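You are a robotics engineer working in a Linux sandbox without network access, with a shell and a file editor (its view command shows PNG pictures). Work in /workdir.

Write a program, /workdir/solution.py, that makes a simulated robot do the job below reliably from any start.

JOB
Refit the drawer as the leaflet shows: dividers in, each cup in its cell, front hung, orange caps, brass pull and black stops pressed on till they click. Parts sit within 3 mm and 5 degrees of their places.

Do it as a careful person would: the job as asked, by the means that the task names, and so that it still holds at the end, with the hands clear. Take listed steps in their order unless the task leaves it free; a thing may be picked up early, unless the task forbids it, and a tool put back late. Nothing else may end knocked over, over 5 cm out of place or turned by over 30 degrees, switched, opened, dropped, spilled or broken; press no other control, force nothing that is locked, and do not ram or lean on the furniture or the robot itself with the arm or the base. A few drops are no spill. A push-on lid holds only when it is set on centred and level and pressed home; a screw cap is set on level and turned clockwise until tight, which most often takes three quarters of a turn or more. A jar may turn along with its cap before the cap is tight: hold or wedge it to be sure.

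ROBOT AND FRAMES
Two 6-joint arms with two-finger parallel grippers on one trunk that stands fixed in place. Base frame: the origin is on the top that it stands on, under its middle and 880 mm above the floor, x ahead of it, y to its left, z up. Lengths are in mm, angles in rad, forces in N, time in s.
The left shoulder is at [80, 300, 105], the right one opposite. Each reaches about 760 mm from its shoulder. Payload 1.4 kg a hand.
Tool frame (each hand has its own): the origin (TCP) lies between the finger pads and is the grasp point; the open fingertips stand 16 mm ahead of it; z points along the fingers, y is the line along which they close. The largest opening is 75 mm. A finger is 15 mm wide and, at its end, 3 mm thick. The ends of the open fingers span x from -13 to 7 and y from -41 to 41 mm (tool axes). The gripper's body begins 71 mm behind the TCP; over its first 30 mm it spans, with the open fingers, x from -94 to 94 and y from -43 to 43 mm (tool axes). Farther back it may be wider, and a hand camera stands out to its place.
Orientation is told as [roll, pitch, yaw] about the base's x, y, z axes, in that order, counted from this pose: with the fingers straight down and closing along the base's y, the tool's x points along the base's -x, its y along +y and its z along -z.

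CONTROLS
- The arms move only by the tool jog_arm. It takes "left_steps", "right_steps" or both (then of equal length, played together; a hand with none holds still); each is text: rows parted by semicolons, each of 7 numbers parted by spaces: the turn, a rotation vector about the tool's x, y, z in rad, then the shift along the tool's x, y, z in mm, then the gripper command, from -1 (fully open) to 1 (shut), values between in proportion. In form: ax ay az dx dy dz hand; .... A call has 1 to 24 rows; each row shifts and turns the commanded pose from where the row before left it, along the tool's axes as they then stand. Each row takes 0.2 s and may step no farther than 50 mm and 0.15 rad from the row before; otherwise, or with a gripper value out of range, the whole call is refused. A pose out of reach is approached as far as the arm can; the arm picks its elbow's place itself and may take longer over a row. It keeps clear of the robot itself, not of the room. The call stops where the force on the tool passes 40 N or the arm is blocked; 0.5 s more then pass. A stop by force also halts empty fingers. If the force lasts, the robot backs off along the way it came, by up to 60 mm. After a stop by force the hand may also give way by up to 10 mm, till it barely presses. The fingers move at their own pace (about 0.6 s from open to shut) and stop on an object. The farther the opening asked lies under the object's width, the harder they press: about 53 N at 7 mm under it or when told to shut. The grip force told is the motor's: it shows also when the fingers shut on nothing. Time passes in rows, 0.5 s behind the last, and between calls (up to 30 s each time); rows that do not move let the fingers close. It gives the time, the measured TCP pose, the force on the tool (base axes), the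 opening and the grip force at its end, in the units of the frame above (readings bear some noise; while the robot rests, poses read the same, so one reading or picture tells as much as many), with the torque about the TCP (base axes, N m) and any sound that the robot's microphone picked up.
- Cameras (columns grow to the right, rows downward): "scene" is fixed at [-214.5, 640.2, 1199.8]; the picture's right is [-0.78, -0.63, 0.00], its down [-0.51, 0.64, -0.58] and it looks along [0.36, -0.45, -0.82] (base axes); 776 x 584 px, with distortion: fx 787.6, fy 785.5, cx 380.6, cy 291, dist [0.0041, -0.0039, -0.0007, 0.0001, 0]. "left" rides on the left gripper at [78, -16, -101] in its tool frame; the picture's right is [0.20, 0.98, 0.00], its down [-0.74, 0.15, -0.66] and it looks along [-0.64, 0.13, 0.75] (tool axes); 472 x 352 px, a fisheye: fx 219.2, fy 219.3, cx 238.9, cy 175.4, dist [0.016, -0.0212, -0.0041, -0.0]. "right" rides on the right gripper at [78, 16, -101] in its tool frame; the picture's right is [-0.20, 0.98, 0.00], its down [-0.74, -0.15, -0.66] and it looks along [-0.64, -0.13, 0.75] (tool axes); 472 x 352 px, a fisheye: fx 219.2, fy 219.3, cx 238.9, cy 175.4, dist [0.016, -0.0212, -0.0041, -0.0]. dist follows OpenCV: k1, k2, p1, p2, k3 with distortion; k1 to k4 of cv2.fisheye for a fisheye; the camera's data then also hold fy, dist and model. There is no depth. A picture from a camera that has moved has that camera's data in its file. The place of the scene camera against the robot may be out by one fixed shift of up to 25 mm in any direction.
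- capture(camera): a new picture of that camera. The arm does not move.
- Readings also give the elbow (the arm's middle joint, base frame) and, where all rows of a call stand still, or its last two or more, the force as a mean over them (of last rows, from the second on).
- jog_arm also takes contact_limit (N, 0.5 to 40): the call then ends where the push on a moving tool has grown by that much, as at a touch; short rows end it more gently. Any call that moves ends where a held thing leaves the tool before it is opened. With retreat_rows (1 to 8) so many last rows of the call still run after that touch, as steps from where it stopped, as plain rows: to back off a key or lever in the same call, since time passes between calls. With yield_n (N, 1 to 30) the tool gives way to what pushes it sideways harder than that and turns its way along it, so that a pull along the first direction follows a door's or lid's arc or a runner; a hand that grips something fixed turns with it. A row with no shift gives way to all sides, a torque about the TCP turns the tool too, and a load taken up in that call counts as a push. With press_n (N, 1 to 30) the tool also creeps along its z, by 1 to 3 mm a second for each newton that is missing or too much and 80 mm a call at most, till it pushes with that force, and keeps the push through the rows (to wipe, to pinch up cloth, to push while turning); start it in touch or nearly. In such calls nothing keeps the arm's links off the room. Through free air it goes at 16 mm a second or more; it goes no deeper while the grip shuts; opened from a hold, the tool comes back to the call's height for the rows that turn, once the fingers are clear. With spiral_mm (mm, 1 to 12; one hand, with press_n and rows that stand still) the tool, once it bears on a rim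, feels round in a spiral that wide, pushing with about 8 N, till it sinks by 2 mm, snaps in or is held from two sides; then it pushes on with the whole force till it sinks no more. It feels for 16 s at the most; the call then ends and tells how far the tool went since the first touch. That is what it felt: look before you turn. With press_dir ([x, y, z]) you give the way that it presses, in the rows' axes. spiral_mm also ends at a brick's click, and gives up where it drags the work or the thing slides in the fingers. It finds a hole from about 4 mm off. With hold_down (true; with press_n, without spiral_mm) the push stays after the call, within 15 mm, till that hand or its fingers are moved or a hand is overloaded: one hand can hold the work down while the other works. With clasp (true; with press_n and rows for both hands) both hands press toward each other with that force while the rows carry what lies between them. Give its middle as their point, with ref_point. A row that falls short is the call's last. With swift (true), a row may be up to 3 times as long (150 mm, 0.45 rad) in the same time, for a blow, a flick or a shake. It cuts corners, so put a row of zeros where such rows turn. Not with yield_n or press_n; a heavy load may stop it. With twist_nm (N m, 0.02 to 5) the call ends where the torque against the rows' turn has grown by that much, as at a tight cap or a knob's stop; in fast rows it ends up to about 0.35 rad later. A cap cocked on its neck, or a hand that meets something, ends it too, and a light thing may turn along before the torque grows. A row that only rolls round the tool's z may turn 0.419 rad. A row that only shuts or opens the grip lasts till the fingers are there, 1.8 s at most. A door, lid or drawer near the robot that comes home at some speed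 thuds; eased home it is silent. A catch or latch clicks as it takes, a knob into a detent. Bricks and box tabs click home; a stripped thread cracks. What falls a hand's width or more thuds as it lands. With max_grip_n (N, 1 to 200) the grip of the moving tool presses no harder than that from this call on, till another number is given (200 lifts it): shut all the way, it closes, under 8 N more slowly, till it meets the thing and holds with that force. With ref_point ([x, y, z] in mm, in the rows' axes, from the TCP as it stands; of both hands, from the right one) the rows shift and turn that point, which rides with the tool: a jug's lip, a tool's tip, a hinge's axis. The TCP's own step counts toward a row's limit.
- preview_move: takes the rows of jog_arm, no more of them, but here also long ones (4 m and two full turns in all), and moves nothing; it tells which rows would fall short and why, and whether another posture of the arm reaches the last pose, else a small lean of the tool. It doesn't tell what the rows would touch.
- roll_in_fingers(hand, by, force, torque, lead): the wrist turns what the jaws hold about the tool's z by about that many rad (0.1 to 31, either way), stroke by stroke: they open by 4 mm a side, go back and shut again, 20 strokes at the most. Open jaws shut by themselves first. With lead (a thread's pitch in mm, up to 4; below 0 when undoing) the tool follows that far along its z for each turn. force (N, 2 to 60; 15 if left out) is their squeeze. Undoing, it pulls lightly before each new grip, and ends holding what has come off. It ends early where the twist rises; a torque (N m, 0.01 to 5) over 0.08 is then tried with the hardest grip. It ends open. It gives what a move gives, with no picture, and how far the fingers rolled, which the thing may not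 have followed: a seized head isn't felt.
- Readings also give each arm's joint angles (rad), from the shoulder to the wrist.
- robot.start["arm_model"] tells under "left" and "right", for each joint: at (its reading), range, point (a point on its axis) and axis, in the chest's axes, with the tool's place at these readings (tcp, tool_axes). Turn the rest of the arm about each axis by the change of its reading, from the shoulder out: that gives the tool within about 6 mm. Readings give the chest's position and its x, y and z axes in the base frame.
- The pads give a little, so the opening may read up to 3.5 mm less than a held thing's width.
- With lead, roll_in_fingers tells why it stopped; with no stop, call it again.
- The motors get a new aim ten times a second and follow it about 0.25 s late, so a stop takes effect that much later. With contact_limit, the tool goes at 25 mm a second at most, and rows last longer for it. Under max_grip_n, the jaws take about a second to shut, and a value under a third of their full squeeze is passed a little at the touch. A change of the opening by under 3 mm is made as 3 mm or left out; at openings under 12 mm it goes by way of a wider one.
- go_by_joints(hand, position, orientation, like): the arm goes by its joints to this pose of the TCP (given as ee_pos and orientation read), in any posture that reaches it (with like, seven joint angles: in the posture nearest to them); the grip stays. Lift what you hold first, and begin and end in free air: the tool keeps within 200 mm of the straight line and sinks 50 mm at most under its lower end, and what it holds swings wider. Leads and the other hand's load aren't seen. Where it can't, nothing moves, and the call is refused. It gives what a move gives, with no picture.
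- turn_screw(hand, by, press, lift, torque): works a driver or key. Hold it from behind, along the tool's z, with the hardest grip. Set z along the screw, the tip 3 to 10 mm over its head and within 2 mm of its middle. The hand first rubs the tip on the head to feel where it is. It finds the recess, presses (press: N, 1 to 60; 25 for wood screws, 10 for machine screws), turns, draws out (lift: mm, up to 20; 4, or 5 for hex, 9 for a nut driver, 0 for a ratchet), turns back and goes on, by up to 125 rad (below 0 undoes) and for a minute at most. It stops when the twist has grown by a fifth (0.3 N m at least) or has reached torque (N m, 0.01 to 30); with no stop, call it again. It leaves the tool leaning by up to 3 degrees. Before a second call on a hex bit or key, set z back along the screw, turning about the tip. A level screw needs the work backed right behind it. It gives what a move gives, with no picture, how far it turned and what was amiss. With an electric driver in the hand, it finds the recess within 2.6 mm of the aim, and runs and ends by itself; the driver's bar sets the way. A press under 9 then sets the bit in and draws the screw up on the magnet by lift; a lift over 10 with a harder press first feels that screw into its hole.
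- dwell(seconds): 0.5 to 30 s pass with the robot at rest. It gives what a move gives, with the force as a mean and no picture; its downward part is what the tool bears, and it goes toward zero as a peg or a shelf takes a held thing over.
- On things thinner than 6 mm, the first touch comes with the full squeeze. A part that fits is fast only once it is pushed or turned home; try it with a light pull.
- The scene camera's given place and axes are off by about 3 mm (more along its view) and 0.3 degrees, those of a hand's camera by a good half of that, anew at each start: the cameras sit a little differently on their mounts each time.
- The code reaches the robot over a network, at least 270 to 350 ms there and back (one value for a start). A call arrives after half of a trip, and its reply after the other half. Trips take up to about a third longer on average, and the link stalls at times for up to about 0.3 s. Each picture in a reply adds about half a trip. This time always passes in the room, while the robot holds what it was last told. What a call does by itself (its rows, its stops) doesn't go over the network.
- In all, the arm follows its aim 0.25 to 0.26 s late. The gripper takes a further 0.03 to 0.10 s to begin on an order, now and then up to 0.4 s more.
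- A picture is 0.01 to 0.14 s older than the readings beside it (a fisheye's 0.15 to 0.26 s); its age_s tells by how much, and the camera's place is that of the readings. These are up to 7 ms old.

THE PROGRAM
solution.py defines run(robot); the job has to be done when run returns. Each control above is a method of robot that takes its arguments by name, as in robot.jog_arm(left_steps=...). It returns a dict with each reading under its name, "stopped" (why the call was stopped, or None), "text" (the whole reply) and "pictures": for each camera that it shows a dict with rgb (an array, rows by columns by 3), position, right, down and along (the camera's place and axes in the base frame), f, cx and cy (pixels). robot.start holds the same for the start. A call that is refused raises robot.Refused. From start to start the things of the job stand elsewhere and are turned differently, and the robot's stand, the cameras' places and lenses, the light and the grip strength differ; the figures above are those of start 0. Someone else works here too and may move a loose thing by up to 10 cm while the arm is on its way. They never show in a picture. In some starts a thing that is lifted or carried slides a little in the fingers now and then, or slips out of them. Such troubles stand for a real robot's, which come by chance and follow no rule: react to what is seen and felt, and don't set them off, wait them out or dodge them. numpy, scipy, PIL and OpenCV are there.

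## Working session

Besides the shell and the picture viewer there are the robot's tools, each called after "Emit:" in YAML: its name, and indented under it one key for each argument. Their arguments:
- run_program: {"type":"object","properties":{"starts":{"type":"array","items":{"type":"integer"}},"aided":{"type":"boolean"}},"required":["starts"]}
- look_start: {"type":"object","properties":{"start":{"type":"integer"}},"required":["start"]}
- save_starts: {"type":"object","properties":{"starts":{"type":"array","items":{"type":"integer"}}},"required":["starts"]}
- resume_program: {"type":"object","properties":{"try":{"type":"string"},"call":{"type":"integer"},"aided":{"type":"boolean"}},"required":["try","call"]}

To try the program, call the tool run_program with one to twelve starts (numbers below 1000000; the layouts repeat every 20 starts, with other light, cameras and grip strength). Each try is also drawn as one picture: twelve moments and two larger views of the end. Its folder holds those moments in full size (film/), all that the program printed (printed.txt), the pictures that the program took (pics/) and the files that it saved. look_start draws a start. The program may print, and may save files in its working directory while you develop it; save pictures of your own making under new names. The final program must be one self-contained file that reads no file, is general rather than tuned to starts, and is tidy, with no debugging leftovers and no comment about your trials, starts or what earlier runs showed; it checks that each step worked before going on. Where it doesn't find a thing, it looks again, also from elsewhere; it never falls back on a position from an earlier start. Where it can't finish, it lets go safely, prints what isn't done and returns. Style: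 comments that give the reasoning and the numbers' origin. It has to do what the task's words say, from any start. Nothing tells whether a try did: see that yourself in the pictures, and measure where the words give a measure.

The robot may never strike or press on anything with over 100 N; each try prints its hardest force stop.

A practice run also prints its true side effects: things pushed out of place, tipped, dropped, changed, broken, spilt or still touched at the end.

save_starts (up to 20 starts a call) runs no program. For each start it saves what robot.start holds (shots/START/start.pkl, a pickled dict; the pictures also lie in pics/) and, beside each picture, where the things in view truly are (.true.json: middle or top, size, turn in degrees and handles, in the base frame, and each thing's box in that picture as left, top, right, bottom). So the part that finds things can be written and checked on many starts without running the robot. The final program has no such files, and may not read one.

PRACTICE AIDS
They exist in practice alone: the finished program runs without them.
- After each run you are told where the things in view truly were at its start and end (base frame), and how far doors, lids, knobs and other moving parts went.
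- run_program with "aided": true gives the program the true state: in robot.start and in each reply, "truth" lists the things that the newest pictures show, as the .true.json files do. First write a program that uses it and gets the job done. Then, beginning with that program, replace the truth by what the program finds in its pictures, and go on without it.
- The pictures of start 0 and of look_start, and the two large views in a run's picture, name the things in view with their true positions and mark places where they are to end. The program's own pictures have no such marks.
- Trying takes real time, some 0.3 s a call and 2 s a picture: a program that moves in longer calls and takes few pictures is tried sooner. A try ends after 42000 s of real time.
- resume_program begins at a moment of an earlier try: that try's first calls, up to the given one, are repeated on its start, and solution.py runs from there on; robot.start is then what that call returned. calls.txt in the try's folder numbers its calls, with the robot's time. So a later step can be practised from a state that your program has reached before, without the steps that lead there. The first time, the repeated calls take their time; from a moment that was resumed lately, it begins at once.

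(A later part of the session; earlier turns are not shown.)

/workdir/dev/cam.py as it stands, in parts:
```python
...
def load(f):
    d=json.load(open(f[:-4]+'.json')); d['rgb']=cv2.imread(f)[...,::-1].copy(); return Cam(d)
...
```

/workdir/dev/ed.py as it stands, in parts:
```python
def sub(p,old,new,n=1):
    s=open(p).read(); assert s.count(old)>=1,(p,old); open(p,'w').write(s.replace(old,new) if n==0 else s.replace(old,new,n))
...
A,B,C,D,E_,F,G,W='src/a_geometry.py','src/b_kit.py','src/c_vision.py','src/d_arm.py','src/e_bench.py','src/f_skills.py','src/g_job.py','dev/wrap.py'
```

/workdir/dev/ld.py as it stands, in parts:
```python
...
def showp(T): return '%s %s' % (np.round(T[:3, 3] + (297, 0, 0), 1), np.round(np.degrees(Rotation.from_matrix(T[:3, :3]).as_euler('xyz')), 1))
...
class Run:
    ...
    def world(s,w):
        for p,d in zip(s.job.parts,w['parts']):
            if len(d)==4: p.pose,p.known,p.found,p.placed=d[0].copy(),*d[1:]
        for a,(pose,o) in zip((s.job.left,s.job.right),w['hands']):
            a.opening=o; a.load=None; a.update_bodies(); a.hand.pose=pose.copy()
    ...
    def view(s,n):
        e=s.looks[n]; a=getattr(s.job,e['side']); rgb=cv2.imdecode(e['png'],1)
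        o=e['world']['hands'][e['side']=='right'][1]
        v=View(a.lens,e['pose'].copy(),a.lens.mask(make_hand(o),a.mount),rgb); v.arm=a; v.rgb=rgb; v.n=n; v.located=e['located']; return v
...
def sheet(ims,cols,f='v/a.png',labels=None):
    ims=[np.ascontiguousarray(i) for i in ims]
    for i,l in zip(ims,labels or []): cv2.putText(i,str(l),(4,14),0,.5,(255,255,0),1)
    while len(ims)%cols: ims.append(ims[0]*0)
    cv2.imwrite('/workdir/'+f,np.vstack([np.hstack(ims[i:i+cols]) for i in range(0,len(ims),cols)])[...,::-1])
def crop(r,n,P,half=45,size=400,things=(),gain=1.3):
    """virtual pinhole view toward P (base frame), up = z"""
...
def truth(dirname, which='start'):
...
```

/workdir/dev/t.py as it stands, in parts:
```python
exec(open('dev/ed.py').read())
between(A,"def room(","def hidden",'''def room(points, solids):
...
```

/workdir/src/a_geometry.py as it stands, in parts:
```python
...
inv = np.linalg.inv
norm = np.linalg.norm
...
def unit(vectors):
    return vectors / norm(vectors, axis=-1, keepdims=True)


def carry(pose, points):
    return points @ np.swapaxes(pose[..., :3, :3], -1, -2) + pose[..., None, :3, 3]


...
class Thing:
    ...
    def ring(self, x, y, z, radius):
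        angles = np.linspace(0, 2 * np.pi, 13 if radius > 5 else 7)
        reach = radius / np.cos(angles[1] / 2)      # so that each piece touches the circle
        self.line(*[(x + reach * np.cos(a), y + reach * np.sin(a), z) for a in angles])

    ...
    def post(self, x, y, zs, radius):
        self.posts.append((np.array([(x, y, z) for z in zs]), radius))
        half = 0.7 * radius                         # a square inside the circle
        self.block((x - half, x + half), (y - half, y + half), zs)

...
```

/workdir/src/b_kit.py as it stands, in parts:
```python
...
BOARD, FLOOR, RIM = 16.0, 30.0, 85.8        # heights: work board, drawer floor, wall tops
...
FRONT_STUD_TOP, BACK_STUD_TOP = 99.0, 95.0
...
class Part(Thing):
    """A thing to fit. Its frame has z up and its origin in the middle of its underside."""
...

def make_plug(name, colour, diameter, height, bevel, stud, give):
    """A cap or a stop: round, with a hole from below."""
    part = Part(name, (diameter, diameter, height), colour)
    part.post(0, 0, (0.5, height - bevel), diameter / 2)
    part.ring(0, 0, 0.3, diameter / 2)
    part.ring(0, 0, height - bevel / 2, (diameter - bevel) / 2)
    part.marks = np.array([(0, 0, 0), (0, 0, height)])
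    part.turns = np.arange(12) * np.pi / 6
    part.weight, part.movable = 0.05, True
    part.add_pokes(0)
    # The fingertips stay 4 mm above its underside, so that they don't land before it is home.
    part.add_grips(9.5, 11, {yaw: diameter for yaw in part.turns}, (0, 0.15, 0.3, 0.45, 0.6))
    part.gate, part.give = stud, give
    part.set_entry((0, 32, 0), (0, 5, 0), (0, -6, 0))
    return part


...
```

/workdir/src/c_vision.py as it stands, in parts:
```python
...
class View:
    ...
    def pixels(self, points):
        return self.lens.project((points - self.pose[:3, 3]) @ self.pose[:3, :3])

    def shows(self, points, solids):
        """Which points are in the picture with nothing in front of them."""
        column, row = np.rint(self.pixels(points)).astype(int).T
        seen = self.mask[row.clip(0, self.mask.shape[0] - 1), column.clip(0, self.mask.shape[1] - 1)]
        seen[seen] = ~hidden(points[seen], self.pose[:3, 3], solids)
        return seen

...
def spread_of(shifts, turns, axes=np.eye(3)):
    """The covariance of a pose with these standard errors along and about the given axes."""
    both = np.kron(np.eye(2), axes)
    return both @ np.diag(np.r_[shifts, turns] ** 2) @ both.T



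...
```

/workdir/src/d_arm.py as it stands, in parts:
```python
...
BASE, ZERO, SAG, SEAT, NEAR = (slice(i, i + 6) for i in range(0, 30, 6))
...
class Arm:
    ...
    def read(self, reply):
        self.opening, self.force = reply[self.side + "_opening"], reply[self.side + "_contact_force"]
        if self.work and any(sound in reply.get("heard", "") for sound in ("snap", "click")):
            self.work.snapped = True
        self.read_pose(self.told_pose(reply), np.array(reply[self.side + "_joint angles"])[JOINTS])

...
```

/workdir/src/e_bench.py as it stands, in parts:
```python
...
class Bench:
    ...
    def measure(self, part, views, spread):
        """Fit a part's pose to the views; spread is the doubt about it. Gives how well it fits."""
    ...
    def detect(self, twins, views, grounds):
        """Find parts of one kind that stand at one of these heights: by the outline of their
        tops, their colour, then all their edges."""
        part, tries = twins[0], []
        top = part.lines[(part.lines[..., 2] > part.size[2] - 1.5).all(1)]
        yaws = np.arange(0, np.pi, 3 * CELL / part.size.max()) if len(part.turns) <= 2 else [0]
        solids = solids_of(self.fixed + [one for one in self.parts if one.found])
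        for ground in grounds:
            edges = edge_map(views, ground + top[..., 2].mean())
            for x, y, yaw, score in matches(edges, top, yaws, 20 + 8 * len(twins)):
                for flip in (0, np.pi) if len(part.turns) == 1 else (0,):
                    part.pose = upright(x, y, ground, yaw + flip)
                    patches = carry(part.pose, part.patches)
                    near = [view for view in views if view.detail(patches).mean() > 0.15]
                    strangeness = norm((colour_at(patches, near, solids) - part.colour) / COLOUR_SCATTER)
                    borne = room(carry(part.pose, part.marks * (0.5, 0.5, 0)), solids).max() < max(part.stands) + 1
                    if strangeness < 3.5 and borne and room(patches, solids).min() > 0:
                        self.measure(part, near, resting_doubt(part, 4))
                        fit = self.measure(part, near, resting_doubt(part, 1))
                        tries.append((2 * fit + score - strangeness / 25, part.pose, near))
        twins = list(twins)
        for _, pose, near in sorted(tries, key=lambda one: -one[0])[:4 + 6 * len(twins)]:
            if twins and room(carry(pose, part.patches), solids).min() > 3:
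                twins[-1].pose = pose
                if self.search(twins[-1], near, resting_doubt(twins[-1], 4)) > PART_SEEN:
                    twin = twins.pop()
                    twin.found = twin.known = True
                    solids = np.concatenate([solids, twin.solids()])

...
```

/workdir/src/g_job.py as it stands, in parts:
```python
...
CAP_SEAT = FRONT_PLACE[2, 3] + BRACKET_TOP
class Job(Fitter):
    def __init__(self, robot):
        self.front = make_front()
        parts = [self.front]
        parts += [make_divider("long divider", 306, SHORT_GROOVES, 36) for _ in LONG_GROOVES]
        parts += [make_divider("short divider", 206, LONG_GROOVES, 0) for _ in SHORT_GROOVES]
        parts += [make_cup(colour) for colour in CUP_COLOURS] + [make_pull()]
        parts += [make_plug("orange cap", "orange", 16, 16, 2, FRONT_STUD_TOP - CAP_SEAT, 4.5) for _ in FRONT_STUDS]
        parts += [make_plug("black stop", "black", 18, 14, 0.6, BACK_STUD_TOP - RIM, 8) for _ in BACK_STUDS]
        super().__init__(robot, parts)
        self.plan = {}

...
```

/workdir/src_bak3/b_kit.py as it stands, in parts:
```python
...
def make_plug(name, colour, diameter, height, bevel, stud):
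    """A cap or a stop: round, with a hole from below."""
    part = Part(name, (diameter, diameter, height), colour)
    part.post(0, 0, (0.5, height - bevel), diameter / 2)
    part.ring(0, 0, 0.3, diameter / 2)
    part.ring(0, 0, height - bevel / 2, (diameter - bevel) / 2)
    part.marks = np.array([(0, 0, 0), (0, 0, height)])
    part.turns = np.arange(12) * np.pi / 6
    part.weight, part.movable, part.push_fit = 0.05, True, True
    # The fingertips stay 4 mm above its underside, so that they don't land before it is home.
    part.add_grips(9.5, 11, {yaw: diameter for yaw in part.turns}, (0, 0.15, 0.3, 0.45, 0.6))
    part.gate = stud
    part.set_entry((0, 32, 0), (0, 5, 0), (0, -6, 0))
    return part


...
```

```bash
cd /workdir; cat dev/ld.py; cat dev/show.py; python3 - <<'E'
import pickle,glob
L=pickle.load(open(glob.glob('runs/024_start59*/log.pkl')[0],'rb'))['log']
for e in L:
    if e['k']=='capture' and e['n'] in (85,94):
        print(e['r'].keys()); print(e['r'].get('truth'))
E
```

```text
# load sources + a run's log for offline work
import sys,pickle,time,glob
exec(''.join(open(f).read() for f in sorted(glob.glob('/workdir/src/*.py'))))
np.set_printoptions(precision=2,suppress=True,linewidth=190)
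class Fake:
    class Refused(Exception): pass
    def preview_move(s,**k): return dict(text='')
def showp(T): return '%s %s' % (np.round(T[:3, 3] + (297, 0, 0), 1), np.round(np.degrees(Rotation.from_matrix(T[:3, :3]).as_euler('xyz')), 1))
MM=np.array([1,1,1,1e3,1e3,1e3])
class Run:
    def __init__(s,name):
        s.dir=glob.glob('/workdir/runs/%s*'%name)[0]; d=pickle.load(open(s.dir+'/log.pkl','rb')); s.log=d['log']; s.states=d['states']
        s.robot=Fake(); s.robot.start=s.log[0]['r']; s.job=Job(s.robot); s.looks={e['n']:e for e in s.log if e['k']=='look'}
        if s.states:
            for a,d in zip((s.job.left,s.job.right),pickle.loads(s.states[min(s.states)])['arms']): a.__dict__.update(d)
    def world(s,w):
        for p,d in zip(s.job.parts,w['parts']):
            if len(d)==4: p.pose,p.known,p.found,p.placed=d[0].copy(),*d[1:]
        for a,(pose,o) in zip((s.job.left,s.job.right),w['hands']):
            a.opening=o; a.load=None; a.update_bodies(); a.hand.pose=pose.copy()
    def at(s,n):
        for e in s.looks.values():
            if e['n']<=n:
                a=getattr(s.job,e['side']); a.state=e['state']; a.angles=e['angles']; a.motors=e['motors']; a.command=e['command']; last=e
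        s.world(last['world'])
    def view(s,n):
        e=s.looks[n]; a=getattr(s.job,e['side']); rgb=cv2.imdecode(e['png'],1)
        o=e['world']['hands'][e['side']=='right'][1]
        v=View(a.lens,e['pose'].copy(),a.lens.mask(make_hand(o),a.mount),rgb); v.arm=a; v.rgb=rgb; v.n=n; v.located=e['located']; return v
    def overlay(s,view,things,sc=2,dots=True,label=''):
        im=cv2.resize(view.rgb,None,fx=sc,fy=sc,interpolation=cv2.INTER_CUBIC)
        if dots:
          for th in things:
            for e in view.visible_edges([th],s.job.obstacles(view.arm)):
              for t in (.25,.75):
                u=(view.pixels(e[0]*t+e[1]*(1-t))+.5)*sc-.5; cv2.circle(im,tuple(np.round(u*16).astype(int)),10,(0,255,0) if isinstance(th,Part) else (0,255,255),-1,cv2.LINE_AA,4)
        im=np.ascontiguousarray(im[::-1,::-1]); return im
def sheet(ims,cols,f='v/a.png',labels=None):
    ims=[np.ascontiguousarray(i) for i in ims]
    for i,l in zip(ims,labels or []): cv2.putText(i,str(l),(4,14),0,.5,(255,255,0),1)
    while len(ims)%cols: ims.append(ims[0]*0)
    cv2.imwrite('/workdir/'+f,np.vstack([np.hstack(ims[i:i+cols]) for i in range(0,len(ims),cols)])[...,::-1])
def crop(r,n,P,half=45,size=400,things=(),gain=1.3):
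    """virtual pinhole view toward P (base frame), up = z"""
    v=r.view(n); P=np.array(P,float)-(297,0,0); eye=v.pose[:3,3]; w=(P-eye)/norm(P-eye); up=np.array([0,0,1.]) if abs(w[2])<.95 else np.array([1.,0,0])
    rt=np.cross(w,up); rt/=norm(rt); dn=np.cross(w,rt); g=(np.arange(size)-size/2+.5)/size*2*half
    pts=P+g[None,:,None]*rt+g[:,None,None]*dn; px=v.pixels(pts).astype(np.float32)
    im=cv2.remap(v.rgb,px,None,cv2.INTER_CUBIC); im=(255*np.clip(im/255.*gain,0,1)**.8).astype(np.uint8)
    def to(Q):
        d=Q-eye; d=d/(d@w)[...,None]*norm(P-eye); return (np.stack([d@rt,d@dn],-1)/half/2*size+size/2-.5)
    for th in things:
        for e in v.visible_edges([th],th.solids()):
            for t in (.15,.5,.85): cv2.circle(im,tuple(np.round(to(e[0]*t+e[1]*(1-t))*16).astype(int)),12,(0,255,255),-1,cv2.LINE_AA,4)
    return im
def view_list(r):
    import re
    return [(int(m[1]),np.array(m[2].split(),float)+(0 if 1 else 0),m[3]) for m in re.finditer(r'\[(\d+) \d+s\] VIEW \[(.*?)\] (.*)',open(r.dir+'/printed.txt').read())]
def truth(dirname, which='start'):
    import json,re
    n=int(dirname.split('start')[-1])%20; out={}
    for f in glob.glob('/workdir/shots/%d/pics/*scene.true.json'%n):
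        d=json.load(open(f))
        for t in (d if isinstance(d,list) else d.get('things',d)): out[t['name'],tuple(t['centre'])]=t
    T=[]
    for (name,c),t in out.items():
        nm={'sage drawer front panel':'front','brass edge pull':'brass pull','locking cap':'orange cap','rubber stop':'black stop'}.get(name,name.replace(' insert',''))
        if not any(w in nm for w in ('front','pull','cap','stop','divider',' cup')): continue
        yaw=np.radians(t['yaw']+(0 if 'divider' in nm else 90)); c=np.array(c)
        if nm=='front': c=c+(0,-17.5,0)
        T.append((nm,upright(c[0]-297,c[1],t['foot_top_z'][0],yaw)))
    return T
# python3 dev/show.py RUN n1 n2 ... : the looks with the model after the measure that used them
exec(open('/workdir/dev/ld.py').read())
r=Run(sys.argv[1]); ims=[]; ns=[int(a) for a in sys.argv[2:] if a[0]!='-']
for n in ns:
    ms=[e for e in r.log if e['k']=='measure' and n in e['views']]
    r.world((ms[-1] if ms else r.looks[n])['world']); v=r.view(n)
    if '-c' in sys.argv:
        p=r.job.parts[ms[-1]['part']]; P=carry(p.pose,p.size[None]*(0,0,.5))[0]+(297,0,0); h=max(22,min(p.size.max()*.85,120))
        ims+=[crop(r,n,P,h,300),crop(r,n,P,h,300,[p])]
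    else: ims.append(r.overlay(v,([r.job.parts[ms[-1]['part']]] if ms else [])+(r.job.fixed[:1] if '-d' in sys.argv else []),sc=1.35))
sheet(ims,4 if '-c' in sys.argv else 2,labels=np.repeat(ns,2) if '-c' in sys.argv else ns) if False else sheet(ims,4 if '-c' in sys.argv else 2,labels=list(np.repeat(ns,2)) if '-c' in sys.argv else ns)
dict_keys(['stopped', 'taken'])
None
dict_keys(['stopped', 'taken'])
None
```

```bash
cd /workdir; python3 dev/show.py 024_start59 82 85 222 235 731 759 -c
```

```text
(no output)
```

View /workdir/v/a.png

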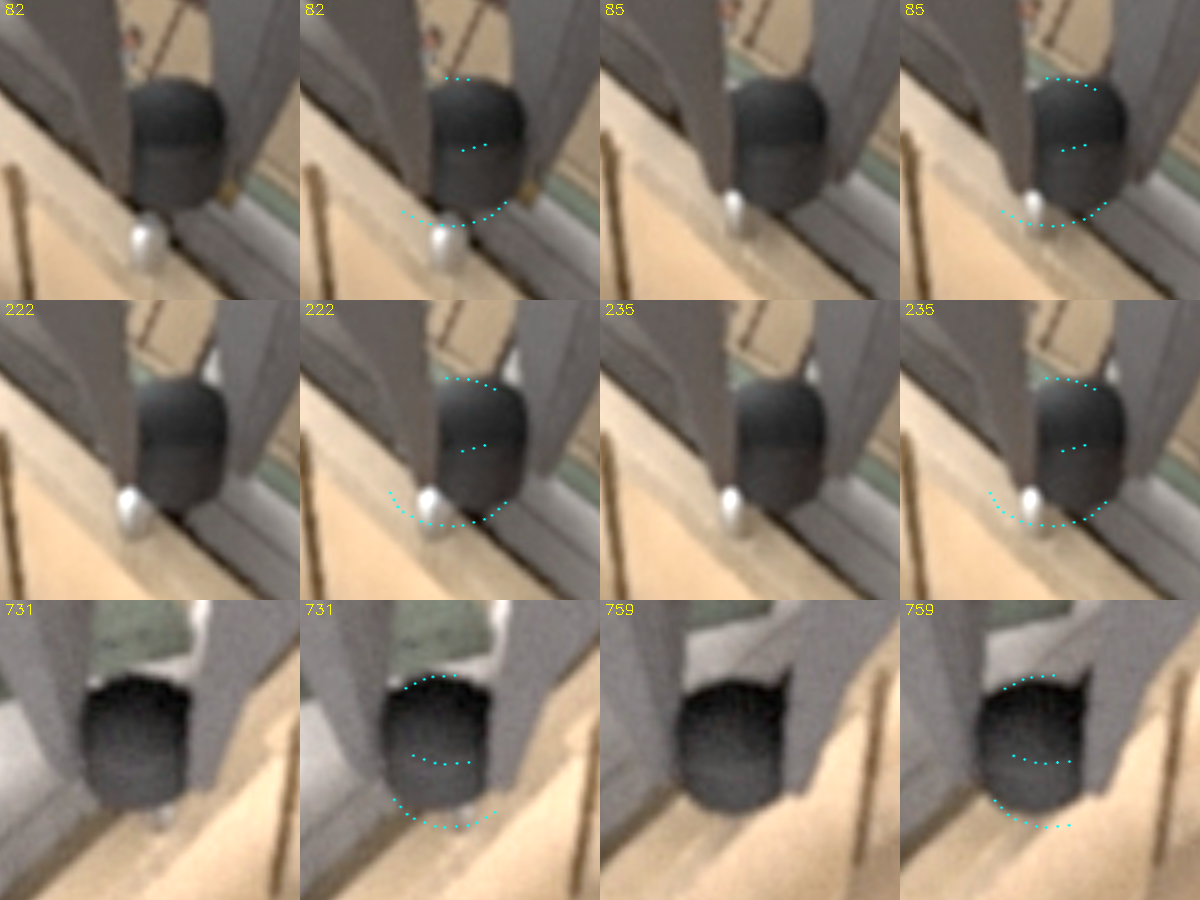

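```bash
cd /workdir; python3 - <<'E'
import json,glob
d=json.load(open(glob.glob('shots/0/pics/*scene.true.json')[0]))
for t in (d if isinstance(d,list) else d.get('things',d)):
    if 'stop' in t['name'] or 'cap' in t['name']: print(t)
E
grep -h " opening " runs/024_start59*/out.txt | head -20; python3 dev/show.py 024_start59 70 208 688 716 764 786 -c
```

```text
{'name': 'locking cap', 'centre': [250.0, -213.0, 24.0], 'size': [16.0, 16.0, 16.0], 'yaw': -90.0, 'tilt': 0, 'foot_top_z': [16.0, 32.0], 'box': [471, 229, 480, 239]}
{'name': 'rubber stop', 'centre': [250.0, -306.0, 23.0], 'size': [18.0, 18.0, 14.0], 'yaw': -90.0, 'tilt': 0, 'foot_top_z': [16.0, 30.0], 'box': [498, 200, 508, 211]}
{'name': 'locking cap', 'centre': [250.0, -259.0, 24.0], 'size': [16.0, 16.0, 16.0], 'yaw': -90.0, 'tilt': 0, 'foot_top_z': [16.0, 32.0], 'box': [485, 214, 494, 226]}
{'name': 'rubber stop', 'centre': [193.0, -213.0, 23.0], 'size': [18.0, 18.0, 14.0], 'yaw': -90.0, 'tilt': 0, 'foot_top_z': [16.0, 30.0], 'box': [495, 244, 505, 255]}
[2 3s] opening l 0 -> 0.0
[27 47s] opening r 0 -> 0.0
[66 121s]  opening r 38 -> 37.9
[73 136s]  opening r 0 -> 14.2
[186 362s]   opening r 27 -> 27.1
[204 375s]  opening r 38 -> 38.2
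[211 389s]  opening r 0 -> 14.2
[353 664s]   opening r 27 -> 27.1
[376 680s]  opening r 38 -> 38.2
[383 694s]  opening r 0 -> 14.2
[531 980s]   opening r 27 -> 27.1
[537 992s]  opening r 38 -> 38.1
[545 1011s]  opening r 0 -> 14.2
[629 1172s]   opening r 27 -> 26.8
[634 1181s]  opening r 0 -> 0.0
[684 1249s]  opening r 38 -> 37.9
[691 1263s]  opening r 0 -> 14.2
[700 1283s]   opening r 27 -> 27.1
[712 1296s]  opening l 38 -> 37.9
[720 1315s]  opening l 0 -> 14.1
```

View /workdir/v/a.png

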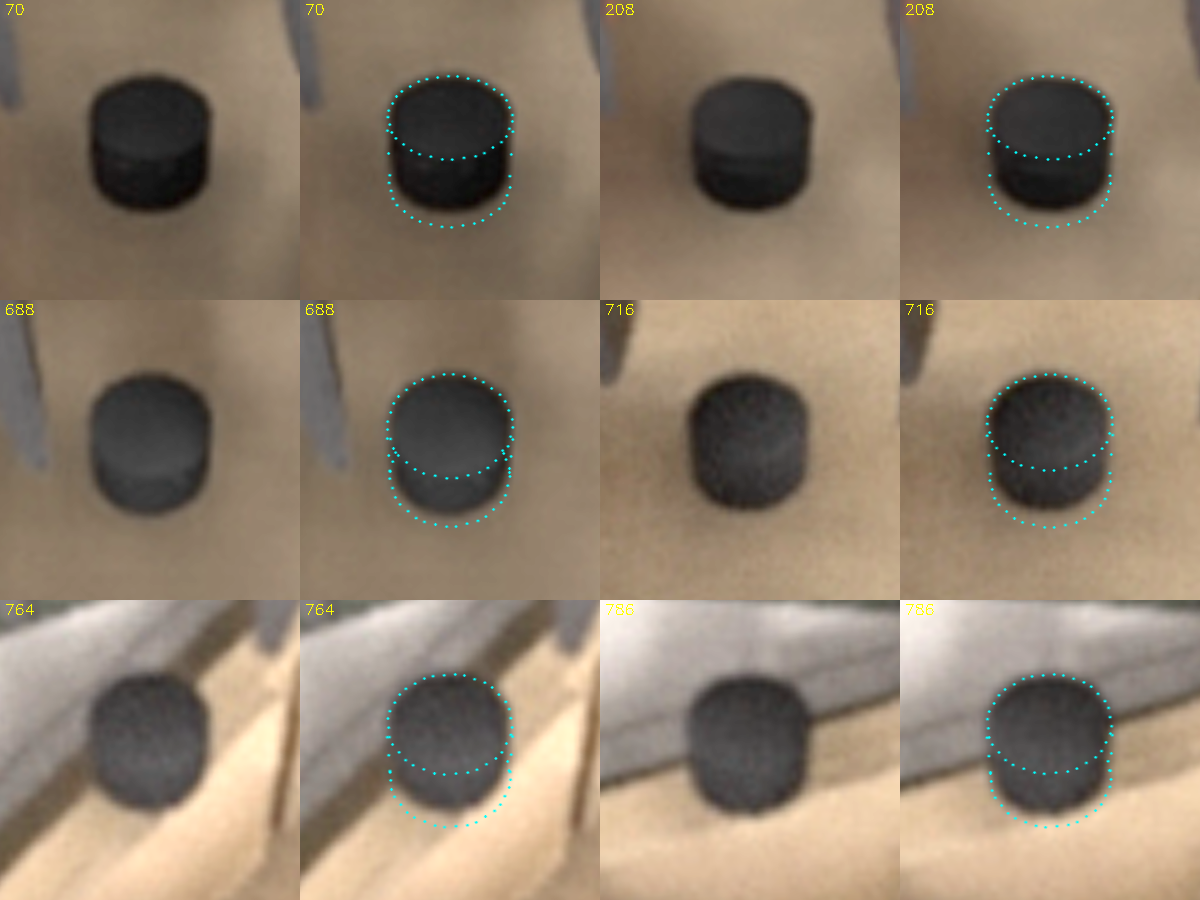

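```bash
cd /workdir; cat > dev/t1.py <<'E'
exec(open('/workdir/dev/ld.py').read())
ims=[];labs=[]
c=[]
for name in ('024_start54','024_start55','024_start56','024_start58','024_start59'):
    r=Run(name); T=[t for n,t in truth(r.dir) if n=='black stop']
    for n,e in r.looks.items():
        if not e['located']: continue
        w=e['world']['parts']
        for i in (-1,-2):
            P=w[i][0][:3,3]
            t=[t for t in T if norm(t[:3,3]-P)<4]
            if t and w[i][2] and e['load'] is None:
                d=e['pose'][:3,3]-t[0][:3,3]; el=np.degrees(np.arcsin(d[2]/norm(d)))
                v=r.view(n)
                if norm(d)<200 and v.shows(t[0][None,:3,3]+(0,0,15),np.zeros((0,6,4)))[0]: c.append((el,norm(d),r,n,t[0]))
c.sort(key=lambda x:x[0]); print([(round(a),round(b)) for a,b,*_ in c])
for el,d,r,n,t in c[:8]+c[-4:]:
    p=r.job.parts[-1]; p.pose=t; r.world(r.looks[n]['world']); p.pose=t
    ims.append(crop(r,n,t[:3,3]+(297,0,7),16,300,[p],gain=2.2)); labs.append('%d el%d d%d'%(n,el,d))
sheet(ims,4,labels=labs)
E
python3 dev/t1.py
```

```text
[(45, 150), (51, 156), (52, 152), (52, 154), (52, 152), (52, 154), (52, 158), (52, 156), (54, 137), (55, 148), (58, 156), (58, 143), (58, 157), (59, 156), (63, 160), (63, 138)]
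```

View /workdir/v/a.png

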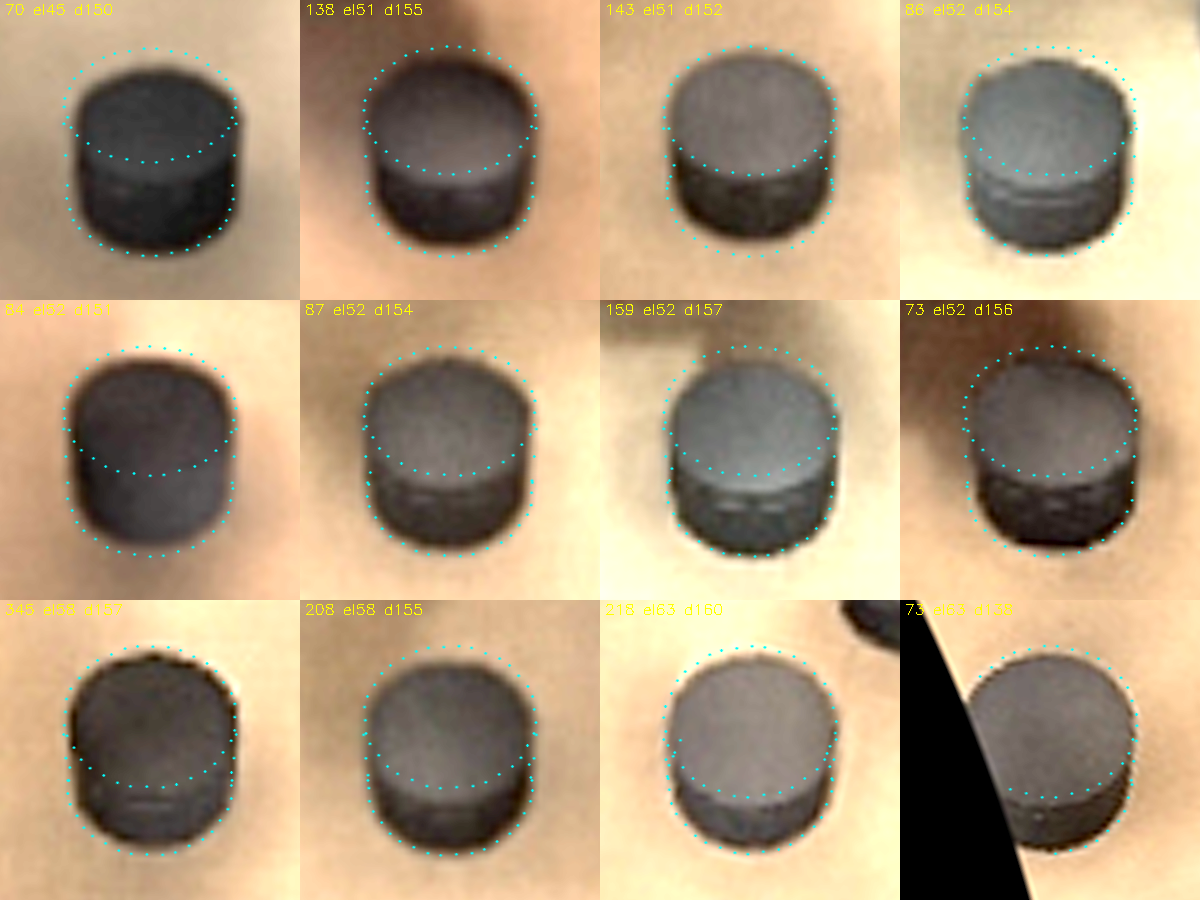

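```bash
cd /workdir; cat > dev/t1.py <<'E'
exec(open('/workdir/dev/ld.py').read())
def gather(kind,names):
    c=[]
    for name in names:
        try: r=Run(name)
        except Exception as e: continue
        T=[t for n,t in truth(r.dir) if n==kind]
        idx=[i for i,p in enumerate(r.job.parts) if p.name==kind]
        for n,e in r.looks.items():
            if not e['located'] or e['load']: continue
            w=e['world']['parts']
            for i in idx:
                P=w[i][0][:3,3]; t=[t for t in T if norm(t[:3,3]-P)<4]
                if t and w[i][2]:
                    d=e['pose'][:3,3]-t[0][:3,3]; el=np.degrees(np.arcsin(d[2]/norm(d)))
                    if norm(d)<175:
                        v=r.view(n)
                        if v.shows(t[0][:3,3]+np.array([(12,0,8),(-12,0,8),(0,12,8),(0,-12,8)]),np.zeros((0,6,4))).all(): c.append((el,v,t[0]))
    return c
for kind,H,R,names in (('black stop',14,9,['024_start%d'%i for i in (54,55,56,58,59)]),('orange cap',16,8,['023_start%d'%i for i in (54,55,56,58,59,60,61)])):
    c=gather(kind,names); print(kind,len(c))
    res=[]
    for el,v,t in c:
        P=t[:3,3]; eye=v.pose[:3,3]; u=unit((eye-P)*(1,1,0)); s=np.cross((0,0,1),u); w=unit(eye-P-(0,0,H/2)); up=np.cross(w,s); up*=np.sign(up[2])
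        def edge(pt,dirn,rng):
            g=np.arange(-rng,rng,.05); out=0
            for k in (-1.2,0,1.2):
                side=np.cross(dirn,w)
                px=v.pixels(pt+g[:,None]*dirn+k*side).astype(np.float32)[None]
                tn=cv2.remap(v.tones,px,None,cv2.INTER_CUBIC)[0]; out=out+tn
            d=norm(out[26:]-out[:-26],axis=1); return g[13+d.argmax()]
        res.append([el,edge(P-R*u+(0,0,H),up,4),edge(P+R*u+(0,0,H),up,3.2),edge(P+R*u,up,4),edge(P+R*s+(0,0,H/2),s,3.5),-edge(P-R*s+(0,0,H/2),s,3.5)])
    res=np.array(res); print('el far-top near-top near-bottom side+ side-'); print(res[np.argsort(res[:,0])][::max(1,len(res)//14)]); print('median',np.median(res,0))
E
OMP_NUM_THREADS=1 python3 dev/t1.py
```

```text
black stop 14
el far-top near-top near-bottom side+ side-
[[45.34 -2.75 -2.    0.3   0.5  -1.05]
 [51.31 -1.55 -1.15  1.2   0.15 -0.3 ]
 [51.67 -1.   -0.55  1.8  -0.05 -0.5 ]
 [52.01 -1.6  -1.3   0.4  -0.45  0.4 ]
 [52.08 -1.75  2.3   1.15 -0.15 -0.55]
 [52.15 -1.5  -1.15  0.85 -0.5   0.1 ]
 [52.17 -1.7  -1.75 -0.    0.45 -0.3 ]
 [52.24 -1.15 -1.1   0.85  0.65 -0.5 ]
 [54.08  0.75 -1.    0.5   0.3  -0.2 ]
 [58.18 -2.   -1.6   0.15 -0.35 -0.05]
 [58.19 -1.4  -0.75  0.65  0.05  0.1 ]
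 [58.4  -1.1  -2.55  0.8   0.35 -0.45]
 [58.69 -2.15 -1.45  0.4  -0.2   0.05]
 [63.4  -1.2  -0.9   0.45  0.25 -0.25]]
median [52.21 -1.53 -1.15  0.57  0.1  -0.27]
orange cap 37
el far-top near-top near-bottom side+ side-
[[32.26 -2.05 -0.8  -2.2  -2.85  0.8 ]
 [32.93 -3.15  1.05 -3.35 -1.15  1.6 ]
 [37.19 -2.15  0.3  -3.35  0.95 -2.7 ]
 [38.21 -2.45 -2.    0.65 -2.35 -2.4 ]
 [38.95  1.65 -0.95 -3.35  1.5   1.05]
 [40.06 -1.55 -1.85 -1.   -0.35 -2.25]
 [40.43 -1.   -0.05 -2.85 -2.75 -2.8 ]
 [40.71 -0.95 -2.5  -2.8   2.3  -2.8 ]
 [42.16 -0.45 -1.5  -2.75 -2.85  2.75]
 [48.2  -1.2  -1.45  0.6  -0.15 -0.1 ]
 [53.11 -1.1  -1.35  0.8   0.35 -0.3 ]
 [54.09 -2.15 -2.   -0.45  0.5  -0.1 ]
 [54.74 -1.75 -1.85 -0.5  -0.25  0.2 ]
 [58.17 -1.6  -1.3  -0.15  0.45 -0.2 ]
 [60.49 -1.   -0.9   0.9   0.3  -0.1 ]
 [60.85 -0.75 -0.45  0.75  0.65 -0.4 ]
 [61.06 -1.25 -1.25  0.35  0.3  -0.4 ]
 [61.27 -1.   -0.9   0.7   0.75 -0.65]
 [61.47 -1.05 -0.5   0.95  0.45 -0.75]]
median [48.2  -1.2  -0.95  0.35  0.3  -0.5 ]
```

```bash
cd /workdir; cat dev/ed.py; python3 - <<'E'
exec(open('dev/ed.py').read())
sub(B,'''def make_plug(name, colour, diameter, height, bevel, stud, give):
    """A cap or a stop: round, with a hole from below."""
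    part = Part(name, (diameter, diameter, height), colour)
    part.post(0, 0, (0.5, height - bevel), diameter / 2)
    part.ring(0, 0, 0.3, diameter / 2)
    part.ring(0, 0, height - bevel / 2, (diameter - bevel) / 2)
''','''def make_plug(name, colour, diameter, height, stud):
    """A cap or a stop: round, with a hole from below and a dome of about 2 mm on top."""
    part = Part(name, (diameter, diameter, height), colour)
    part.post(0, 0, (0.7, height - 2.2), diameter / 2)
    for z in (0.7, height - 2.2):
        part.ring(0, 0, z, diameter / 2 - 0.2)
''')
sub(B,'''    part.gate, part.give = stud, give
''','''    part.gate = stud
''')
sub(G,'''"orange", 16, 16, 2, FRONT_STUD_TOP - CAP_SEAT, 4.5)''','''"orange", 16, 16, FRONT_STUD_TOP - CAP_SEAT)''')
sub(G,'''"black", 18, 14, 0.6, BACK_STUD_TOP - RIM, 8)''','''"black", 18, 14, BACK_STUD_TOP - RIM)''')
sub(E_,'''part.lines[(part.lines[..., 2] > part.size[2] - 1.5).all(1)]''','''part.lines[(part.lines[..., 2] > part.lines[..., 2].max() - 1.5).all(1)]''')
E
grep -h "opening [lr] 0 ->" runs/02[34]*/out.txt | awk '{print int($NF*2)/2}' | sort -n | uniq -c | tr '\n' ';'
cat > dev/t2.py <<'E'
exec(open('/workdir/dev/ld.py').read())
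r=Run(sys.argv[1]); ims=[]; labs=[]
for n in [int(a) for a in sys.argv[2:]]:
    m=[e for e in r.log if e['k']=='measure' and n in e['views']][-1]
    r.world(m['world']); v=r.view(n); p=r.job.parts[m['part']]; a=v.arm; a.state=r.looks[n]['state']
    p.pose=m['after']; P=carry(p.pose,p.size[None]*(0,0,.5))[0]+(297,0,0)
    # start from the pads' middle
    h=inv(a.hand.pose)@p.pose; print(n,'in hand',h[:3,3],end=' '); h[1,3]=0; p.pose=a.hand.pose@h
    ray=unit(p.pose[:3,3]-v.pose[:3,3]); sp=spread_of([1.5]*3,[.003]*3); sp[:3,:3]-=(1.5**2-.1**2)*np.outer(ray,ray)
    for k in range(2): fit=r.job.measure(p,[v],sp); print('%.2f'%fit,(inv(a.hand.pose)@p.pose)[:3,3],end=' ')
    print(showp(p.pose),'seat',a.state[SEAT][:3])
    ims+=[crop(r,n,P,22,300),crop(r,n,P,22,300,[p])]; labs+=[n,n]
sheet(ims,4,labels=labs)
E
OMP_NUM_THREADS=1 python3 dev/t2.py 024_start59 82 85 222 235 731 759
```

```text
def sub(p,old,new,n=1):
    s=open(p).read(); assert s.count(old)>=1,(p,old); open(p,'w').write(s.replace(old,new) if n==0 else s.replace(old,new,n))
def between(p,a,b,new):
    s=open(p).read(); i=s.index(a); j=s.index(b,i) if b else len(s); open(p,'w').write(s[:i]+new+s[j:])
A,B,C,D,E_,F,G,W='src/a_geometry.py','src/b_kit.py','src/c_vision.py','src/d_arm.py','src/e_bench.py','src/f_skills.py','src/g_job.py','dev/wrap.py'
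    168 0;     48 5;     10 13.5;     15 14;     10 14.5;     16 17.5;      1 39.5;      1 40;     29 51.5;      3 52;      1 59.5;82 in hand [ 2.53  2.64 19.04] 0.42 [ 1.31 -0.22 18.24] 0.37 [ 1.32 -0.63 18.19] [ 407.7 -120.9  103. ] [ -0.3   0.2 120. ] seat [ 0.2  -0.34  0.24]
85 in hand [ 2.39  2.96 18.99] 0.39 [ 1.38  0.05 18.35] 0.32 [ 1.2  -0.57 18.16] [ 409.  -120.7   94.4] [ -0.5  -0.1 120. ] seat [ 0.22 -0.26  0.15]
222 in hand [ 2.62  3.39 20.01] 0.44 [ 1.23  0.3  19.19] 0.42 [ 1.24  0.04 19.16] [ 409.3 -122.1   95.7] [ -0.7   0.2 119.7] seat [ 0.15 -0.12  0.24]
235 in hand [ 2.53  3.08 19.94] 0.36 [ 1.18  0.2  19.13] 0.35 [ 1.22 -0.26 19.09] [ 408.6 -121.8   95.8] [ -0.7   0.2 119.9] seat [ 0.14 -0.14  0.25]
731 in hand [-0.24 -1.52 19.77] 0.44 [-1.08 -0.37 19.29] 0.45 [-1.1  -0.44 19.28] [406.8 119.8  93.2] [ -0.3   0.5 120. ] seat [ 0.09  0.43 -0.52]
759 in hand [-0.78 -2.01 19.5 ] 0.39 [-1.35  0.55 19.07] 0.39 [-1.35  1.02 19.01] [404.4 120.6  86.4] [  0.4  -0.7 119.8] seat [ 0.06  0.3  -0.46]
```

View /workdir/v/a.png

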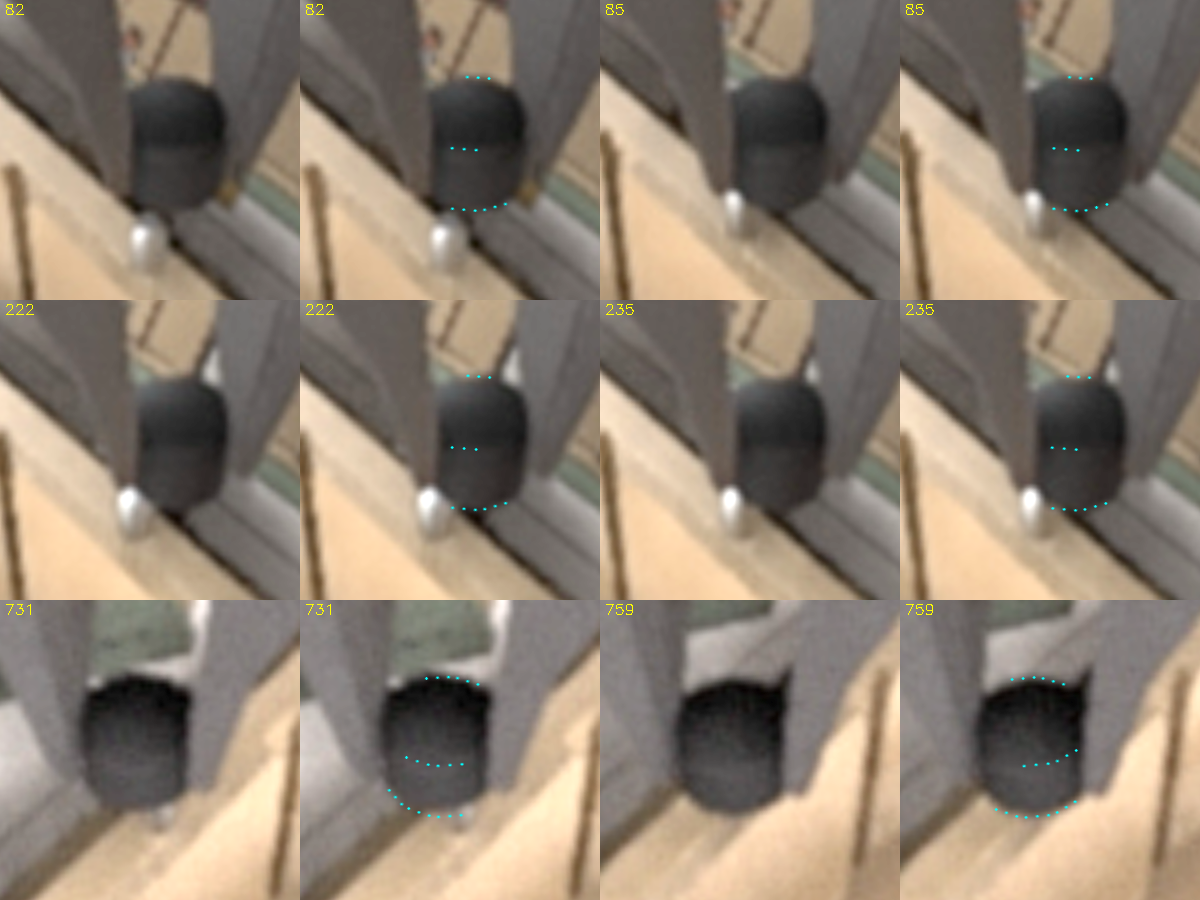

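```bash
cd /workdir; cat > dev/t3.py <<'E'
exec(open('/workdir/dev/ld.py').read())
for s in (54,55,56,58,59,60,61):
    r=Run('023_start%d'%s); out={}
    for m in r.log:
        if m['k']!='measure': continue
        p=r.job.parts[m['part']]
        for n in m['views']:
            e=r.looks[n]
            if e['load']==p.name and e['located'] and m['fit']>.35:
                a=getattr(r.job,e['side']); hand=e['pose']@inv(a.mount)   # nominal hand from camera
                h=inv(hand)@m['after']
                if 'cap' in p.name or 'stop' in p.name: y=carry(h,np.array([[0,0,8.]]))[0,1]
                else:
                    k=np.abs(h[1,:3]).argmax(); g=inv(h); y=-carry(g,np.array([[0,0,6.]]))[0,k]*np.sign(h[1,k])
                out.setdefault(e['side'],{}).setdefault((m['part'],p.name[:5]),[]).append(y)
    for side in sorted(out): print(s,side[0],' '.join('%s %.1f'%(k[1],np.median(v)) for k,v in out[side].items()))
E
OMP_NUM_THREADS=1 python3 dev/t3.py
```

```text
54 l long  -0.1 long  -0.1 short 0.1 short -0.0 short 0.2 short 0.1 orang -0.8
54 r blue  -1.5 red c -1.8 yello -1.3 white -1.3 front -2.2 orang -1.7 orang -2.1 brass -2.1 black 7.2
55 l long  0.9 long  0.8 short 0.6 short 0.7 short 0.7 short 1.0
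55 r blue  -0.6 red c -0.4 yello -0.6 white -0.5 front -1.0 orang -1.0
56 l long  -0.4 long  -0.5 short -0.5 short -0.4 short -0.2 short -0.3
56 r blue  0.7 red c 0.2 yello 0.2 white 0.9 front 0.5 orang 0.9
58 l long  0.6 long  0.7 short 0.6 short 0.5 short 0.7 short 0.8 red c 0.5 orang 0.7
58 r blue  -1.2 red c -1.2 yello -1.1 white -1.5 front -1.8 orang -1.5 orang -1.7 brass -1.9 black -1.4
59 l long  0.2 long  -0.0 short 0.1 short -0.1 short 0.0 short 0.1
59 r blue  -0.1 red c -1.3 yello -0.4 white -0.3 front -1.2 orang -0.7
60 l long  0.5 long  0.6 short 0.4 short 0.5 short 0.3 short 0.4
60 r blue  0.7 red c 0.3 yello 0.7 white 0.8 front -0.1 orang 0.1
61 l long  -1.4 long  -1.6 short -1.6 short -1.6 short -1.7 short -1.6
61 r blue  -0.4 red c -1.0 yello -0.4 white -0.2 front -1.1 orang -0.7
```

```bash
cd /workdir; grep -n -B14 "fingers missed" runs/024_start5[56]*/out.txt | grep -v " look \| route \|preview" | sed -E 's/ +/ /g' | cut -c1-190 | head -60
```

```text
runs/024_start55/out.txt-70-[82 86s] grip right black stop pick [ 192.7 -215. 34.8] [-0. -8.5 88.1] w 18 place [ 404.2 -121.4 106.2] [ 0. -8.6 60. ] final
runs/024_start55/out.txt-71-[82 86s] PICK black stop
runs/024_start55/out.txt-72-[83 130s] opening r 38 -> 38.0
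runs/024_start55/out.txt-75-[87 137s] search black stop 1 fit 0.67 moved [ -0.09 0.58 -0.39 1.48 0.73 404.05] at [ 192.7 -212.8 14. ] [-0. -0. 21.3]
runs/024_start55/out.txt-76-[91 148s] opening r 0 -> 0.0
runs/024_start55/out.txt:77:[91 148s] SETBACK the fingers missed the black stop
--
runs/024_start56/out.txt-345-[354 612s] measure black stop 1 fit 0.19 moved [ 0.34 1.13 0.1 -0.02 0. -0. ] at [97. 85.5 18.4] [-0.3 0.4 63.7]
runs/024_start56/out.txt-346-[355 617s] follow r push 0 err [ -2 -12 -14 18 -9 -9] xyz [-0.6 0.9 8.3 9.8 7.3 7.1] z 3.3 Fz 6
runs/024_start56/out.txt-347-[355 617s] RELEASE
runs/024_start56/out.txt-348-[357 620s] opening r 27 -> 27.1
runs/024_start56/out.txt-350-[359 623s] search black stop 1 fit 0.59 moved [ -1.38 0.02 0.1 2.84 -8.36 -187.01] at [88.2 86.5 0.1] [-0.3 -0.4 53.6]
runs/024_start56/out.txt-352-[363 632s] grip left black stop pick [88.1 86.5 20.6] [ 0.2 -0.5 -6.4] w 18 place [405. 120. 106.3] [ 0. -0. 90.] final
runs/024_start56/out.txt-353-[363 632s] PICK black stop
runs/024_start56/out.txt-354-[364 634s] opening l 38 -> 38.0
runs/024_start56/out.txt-357-[368 642s] search black stop 1 fit 0.56 moved [ 0.53 -1.13 -0.64 1.37 3.32 -156.25] at [88.8 85.4 -0.5] [-0.1 -0.3 44.6]
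runs/024_start56/out.txt-358-[371 650s] opening l 0 -> 0.0
runs/024_start56/out.txt:359:[371 650s] SETBACK the fingers missed the black stop
--
runs/024_start56/out.txt-369-[385 677s] DETECT black stop [89.4 85.6 -1. ] [-0.2 -0.1 3.8]
runs/024_start56/out.txt-370-[386 677s] grip left black stop pick [89.3 85.6 19.5] [ -0.1 -0.2 -26.2] w 18 place [405. 120. 106.3] [ 0. -0. 90.] final
runs/024_start56/out.txt-371-[386 677s] PICK black stop
runs/024_start56/out.txt-372-[387 680s] opening l 38 -> 38.0
runs/024_start56/out.txt-375-[391 688s] search black stop 1 fit 0.57 moved [ -0.65 0.41 -0.02 -4.04 1.59 167.9 ] at [88.7 86. -1. ] [-0.4 0. 13.4]
runs/024_start56/out.txt-376-[394 697s] opening l 0 -> 0.0
runs/024_start56/out.txt:377:[394 697s] SETBACK the fingers missed the black stop
--
runs/024_start56/out.txt-387-[408 721s] DETECT black stop [89.3 85.7 -0.2] [-0. -0.1 0. ]
runs/024_start56/out.txt-388-[409 721s] grip left black stop pick [89.3 85.7 20.3] [-0. -0.1 0. ] w 18 place [405. 120. 106.3] [ 0. -0. 90.] final
runs/024_start56/out.txt-389-[409 721s] PICK black stop
runs/024_start56/out.txt-390-[410 724s] opening l 38 -> 38.0
runs/024_start56/out.txt-393-[414 733s] search black stop 1 fit 0.61 moved [ -0.7 0.1 -0.47 -3.79 2.14 232.71] at [88.6 85.8 -0.7] [-0.2 0.1 13.3]
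runs/024_start56/out.txt-394-[417 742s] opening l 0 -> 0.0
runs/024_start56/out.txt:395:[417 742s] SETBACK the fingers missed the black stop
```

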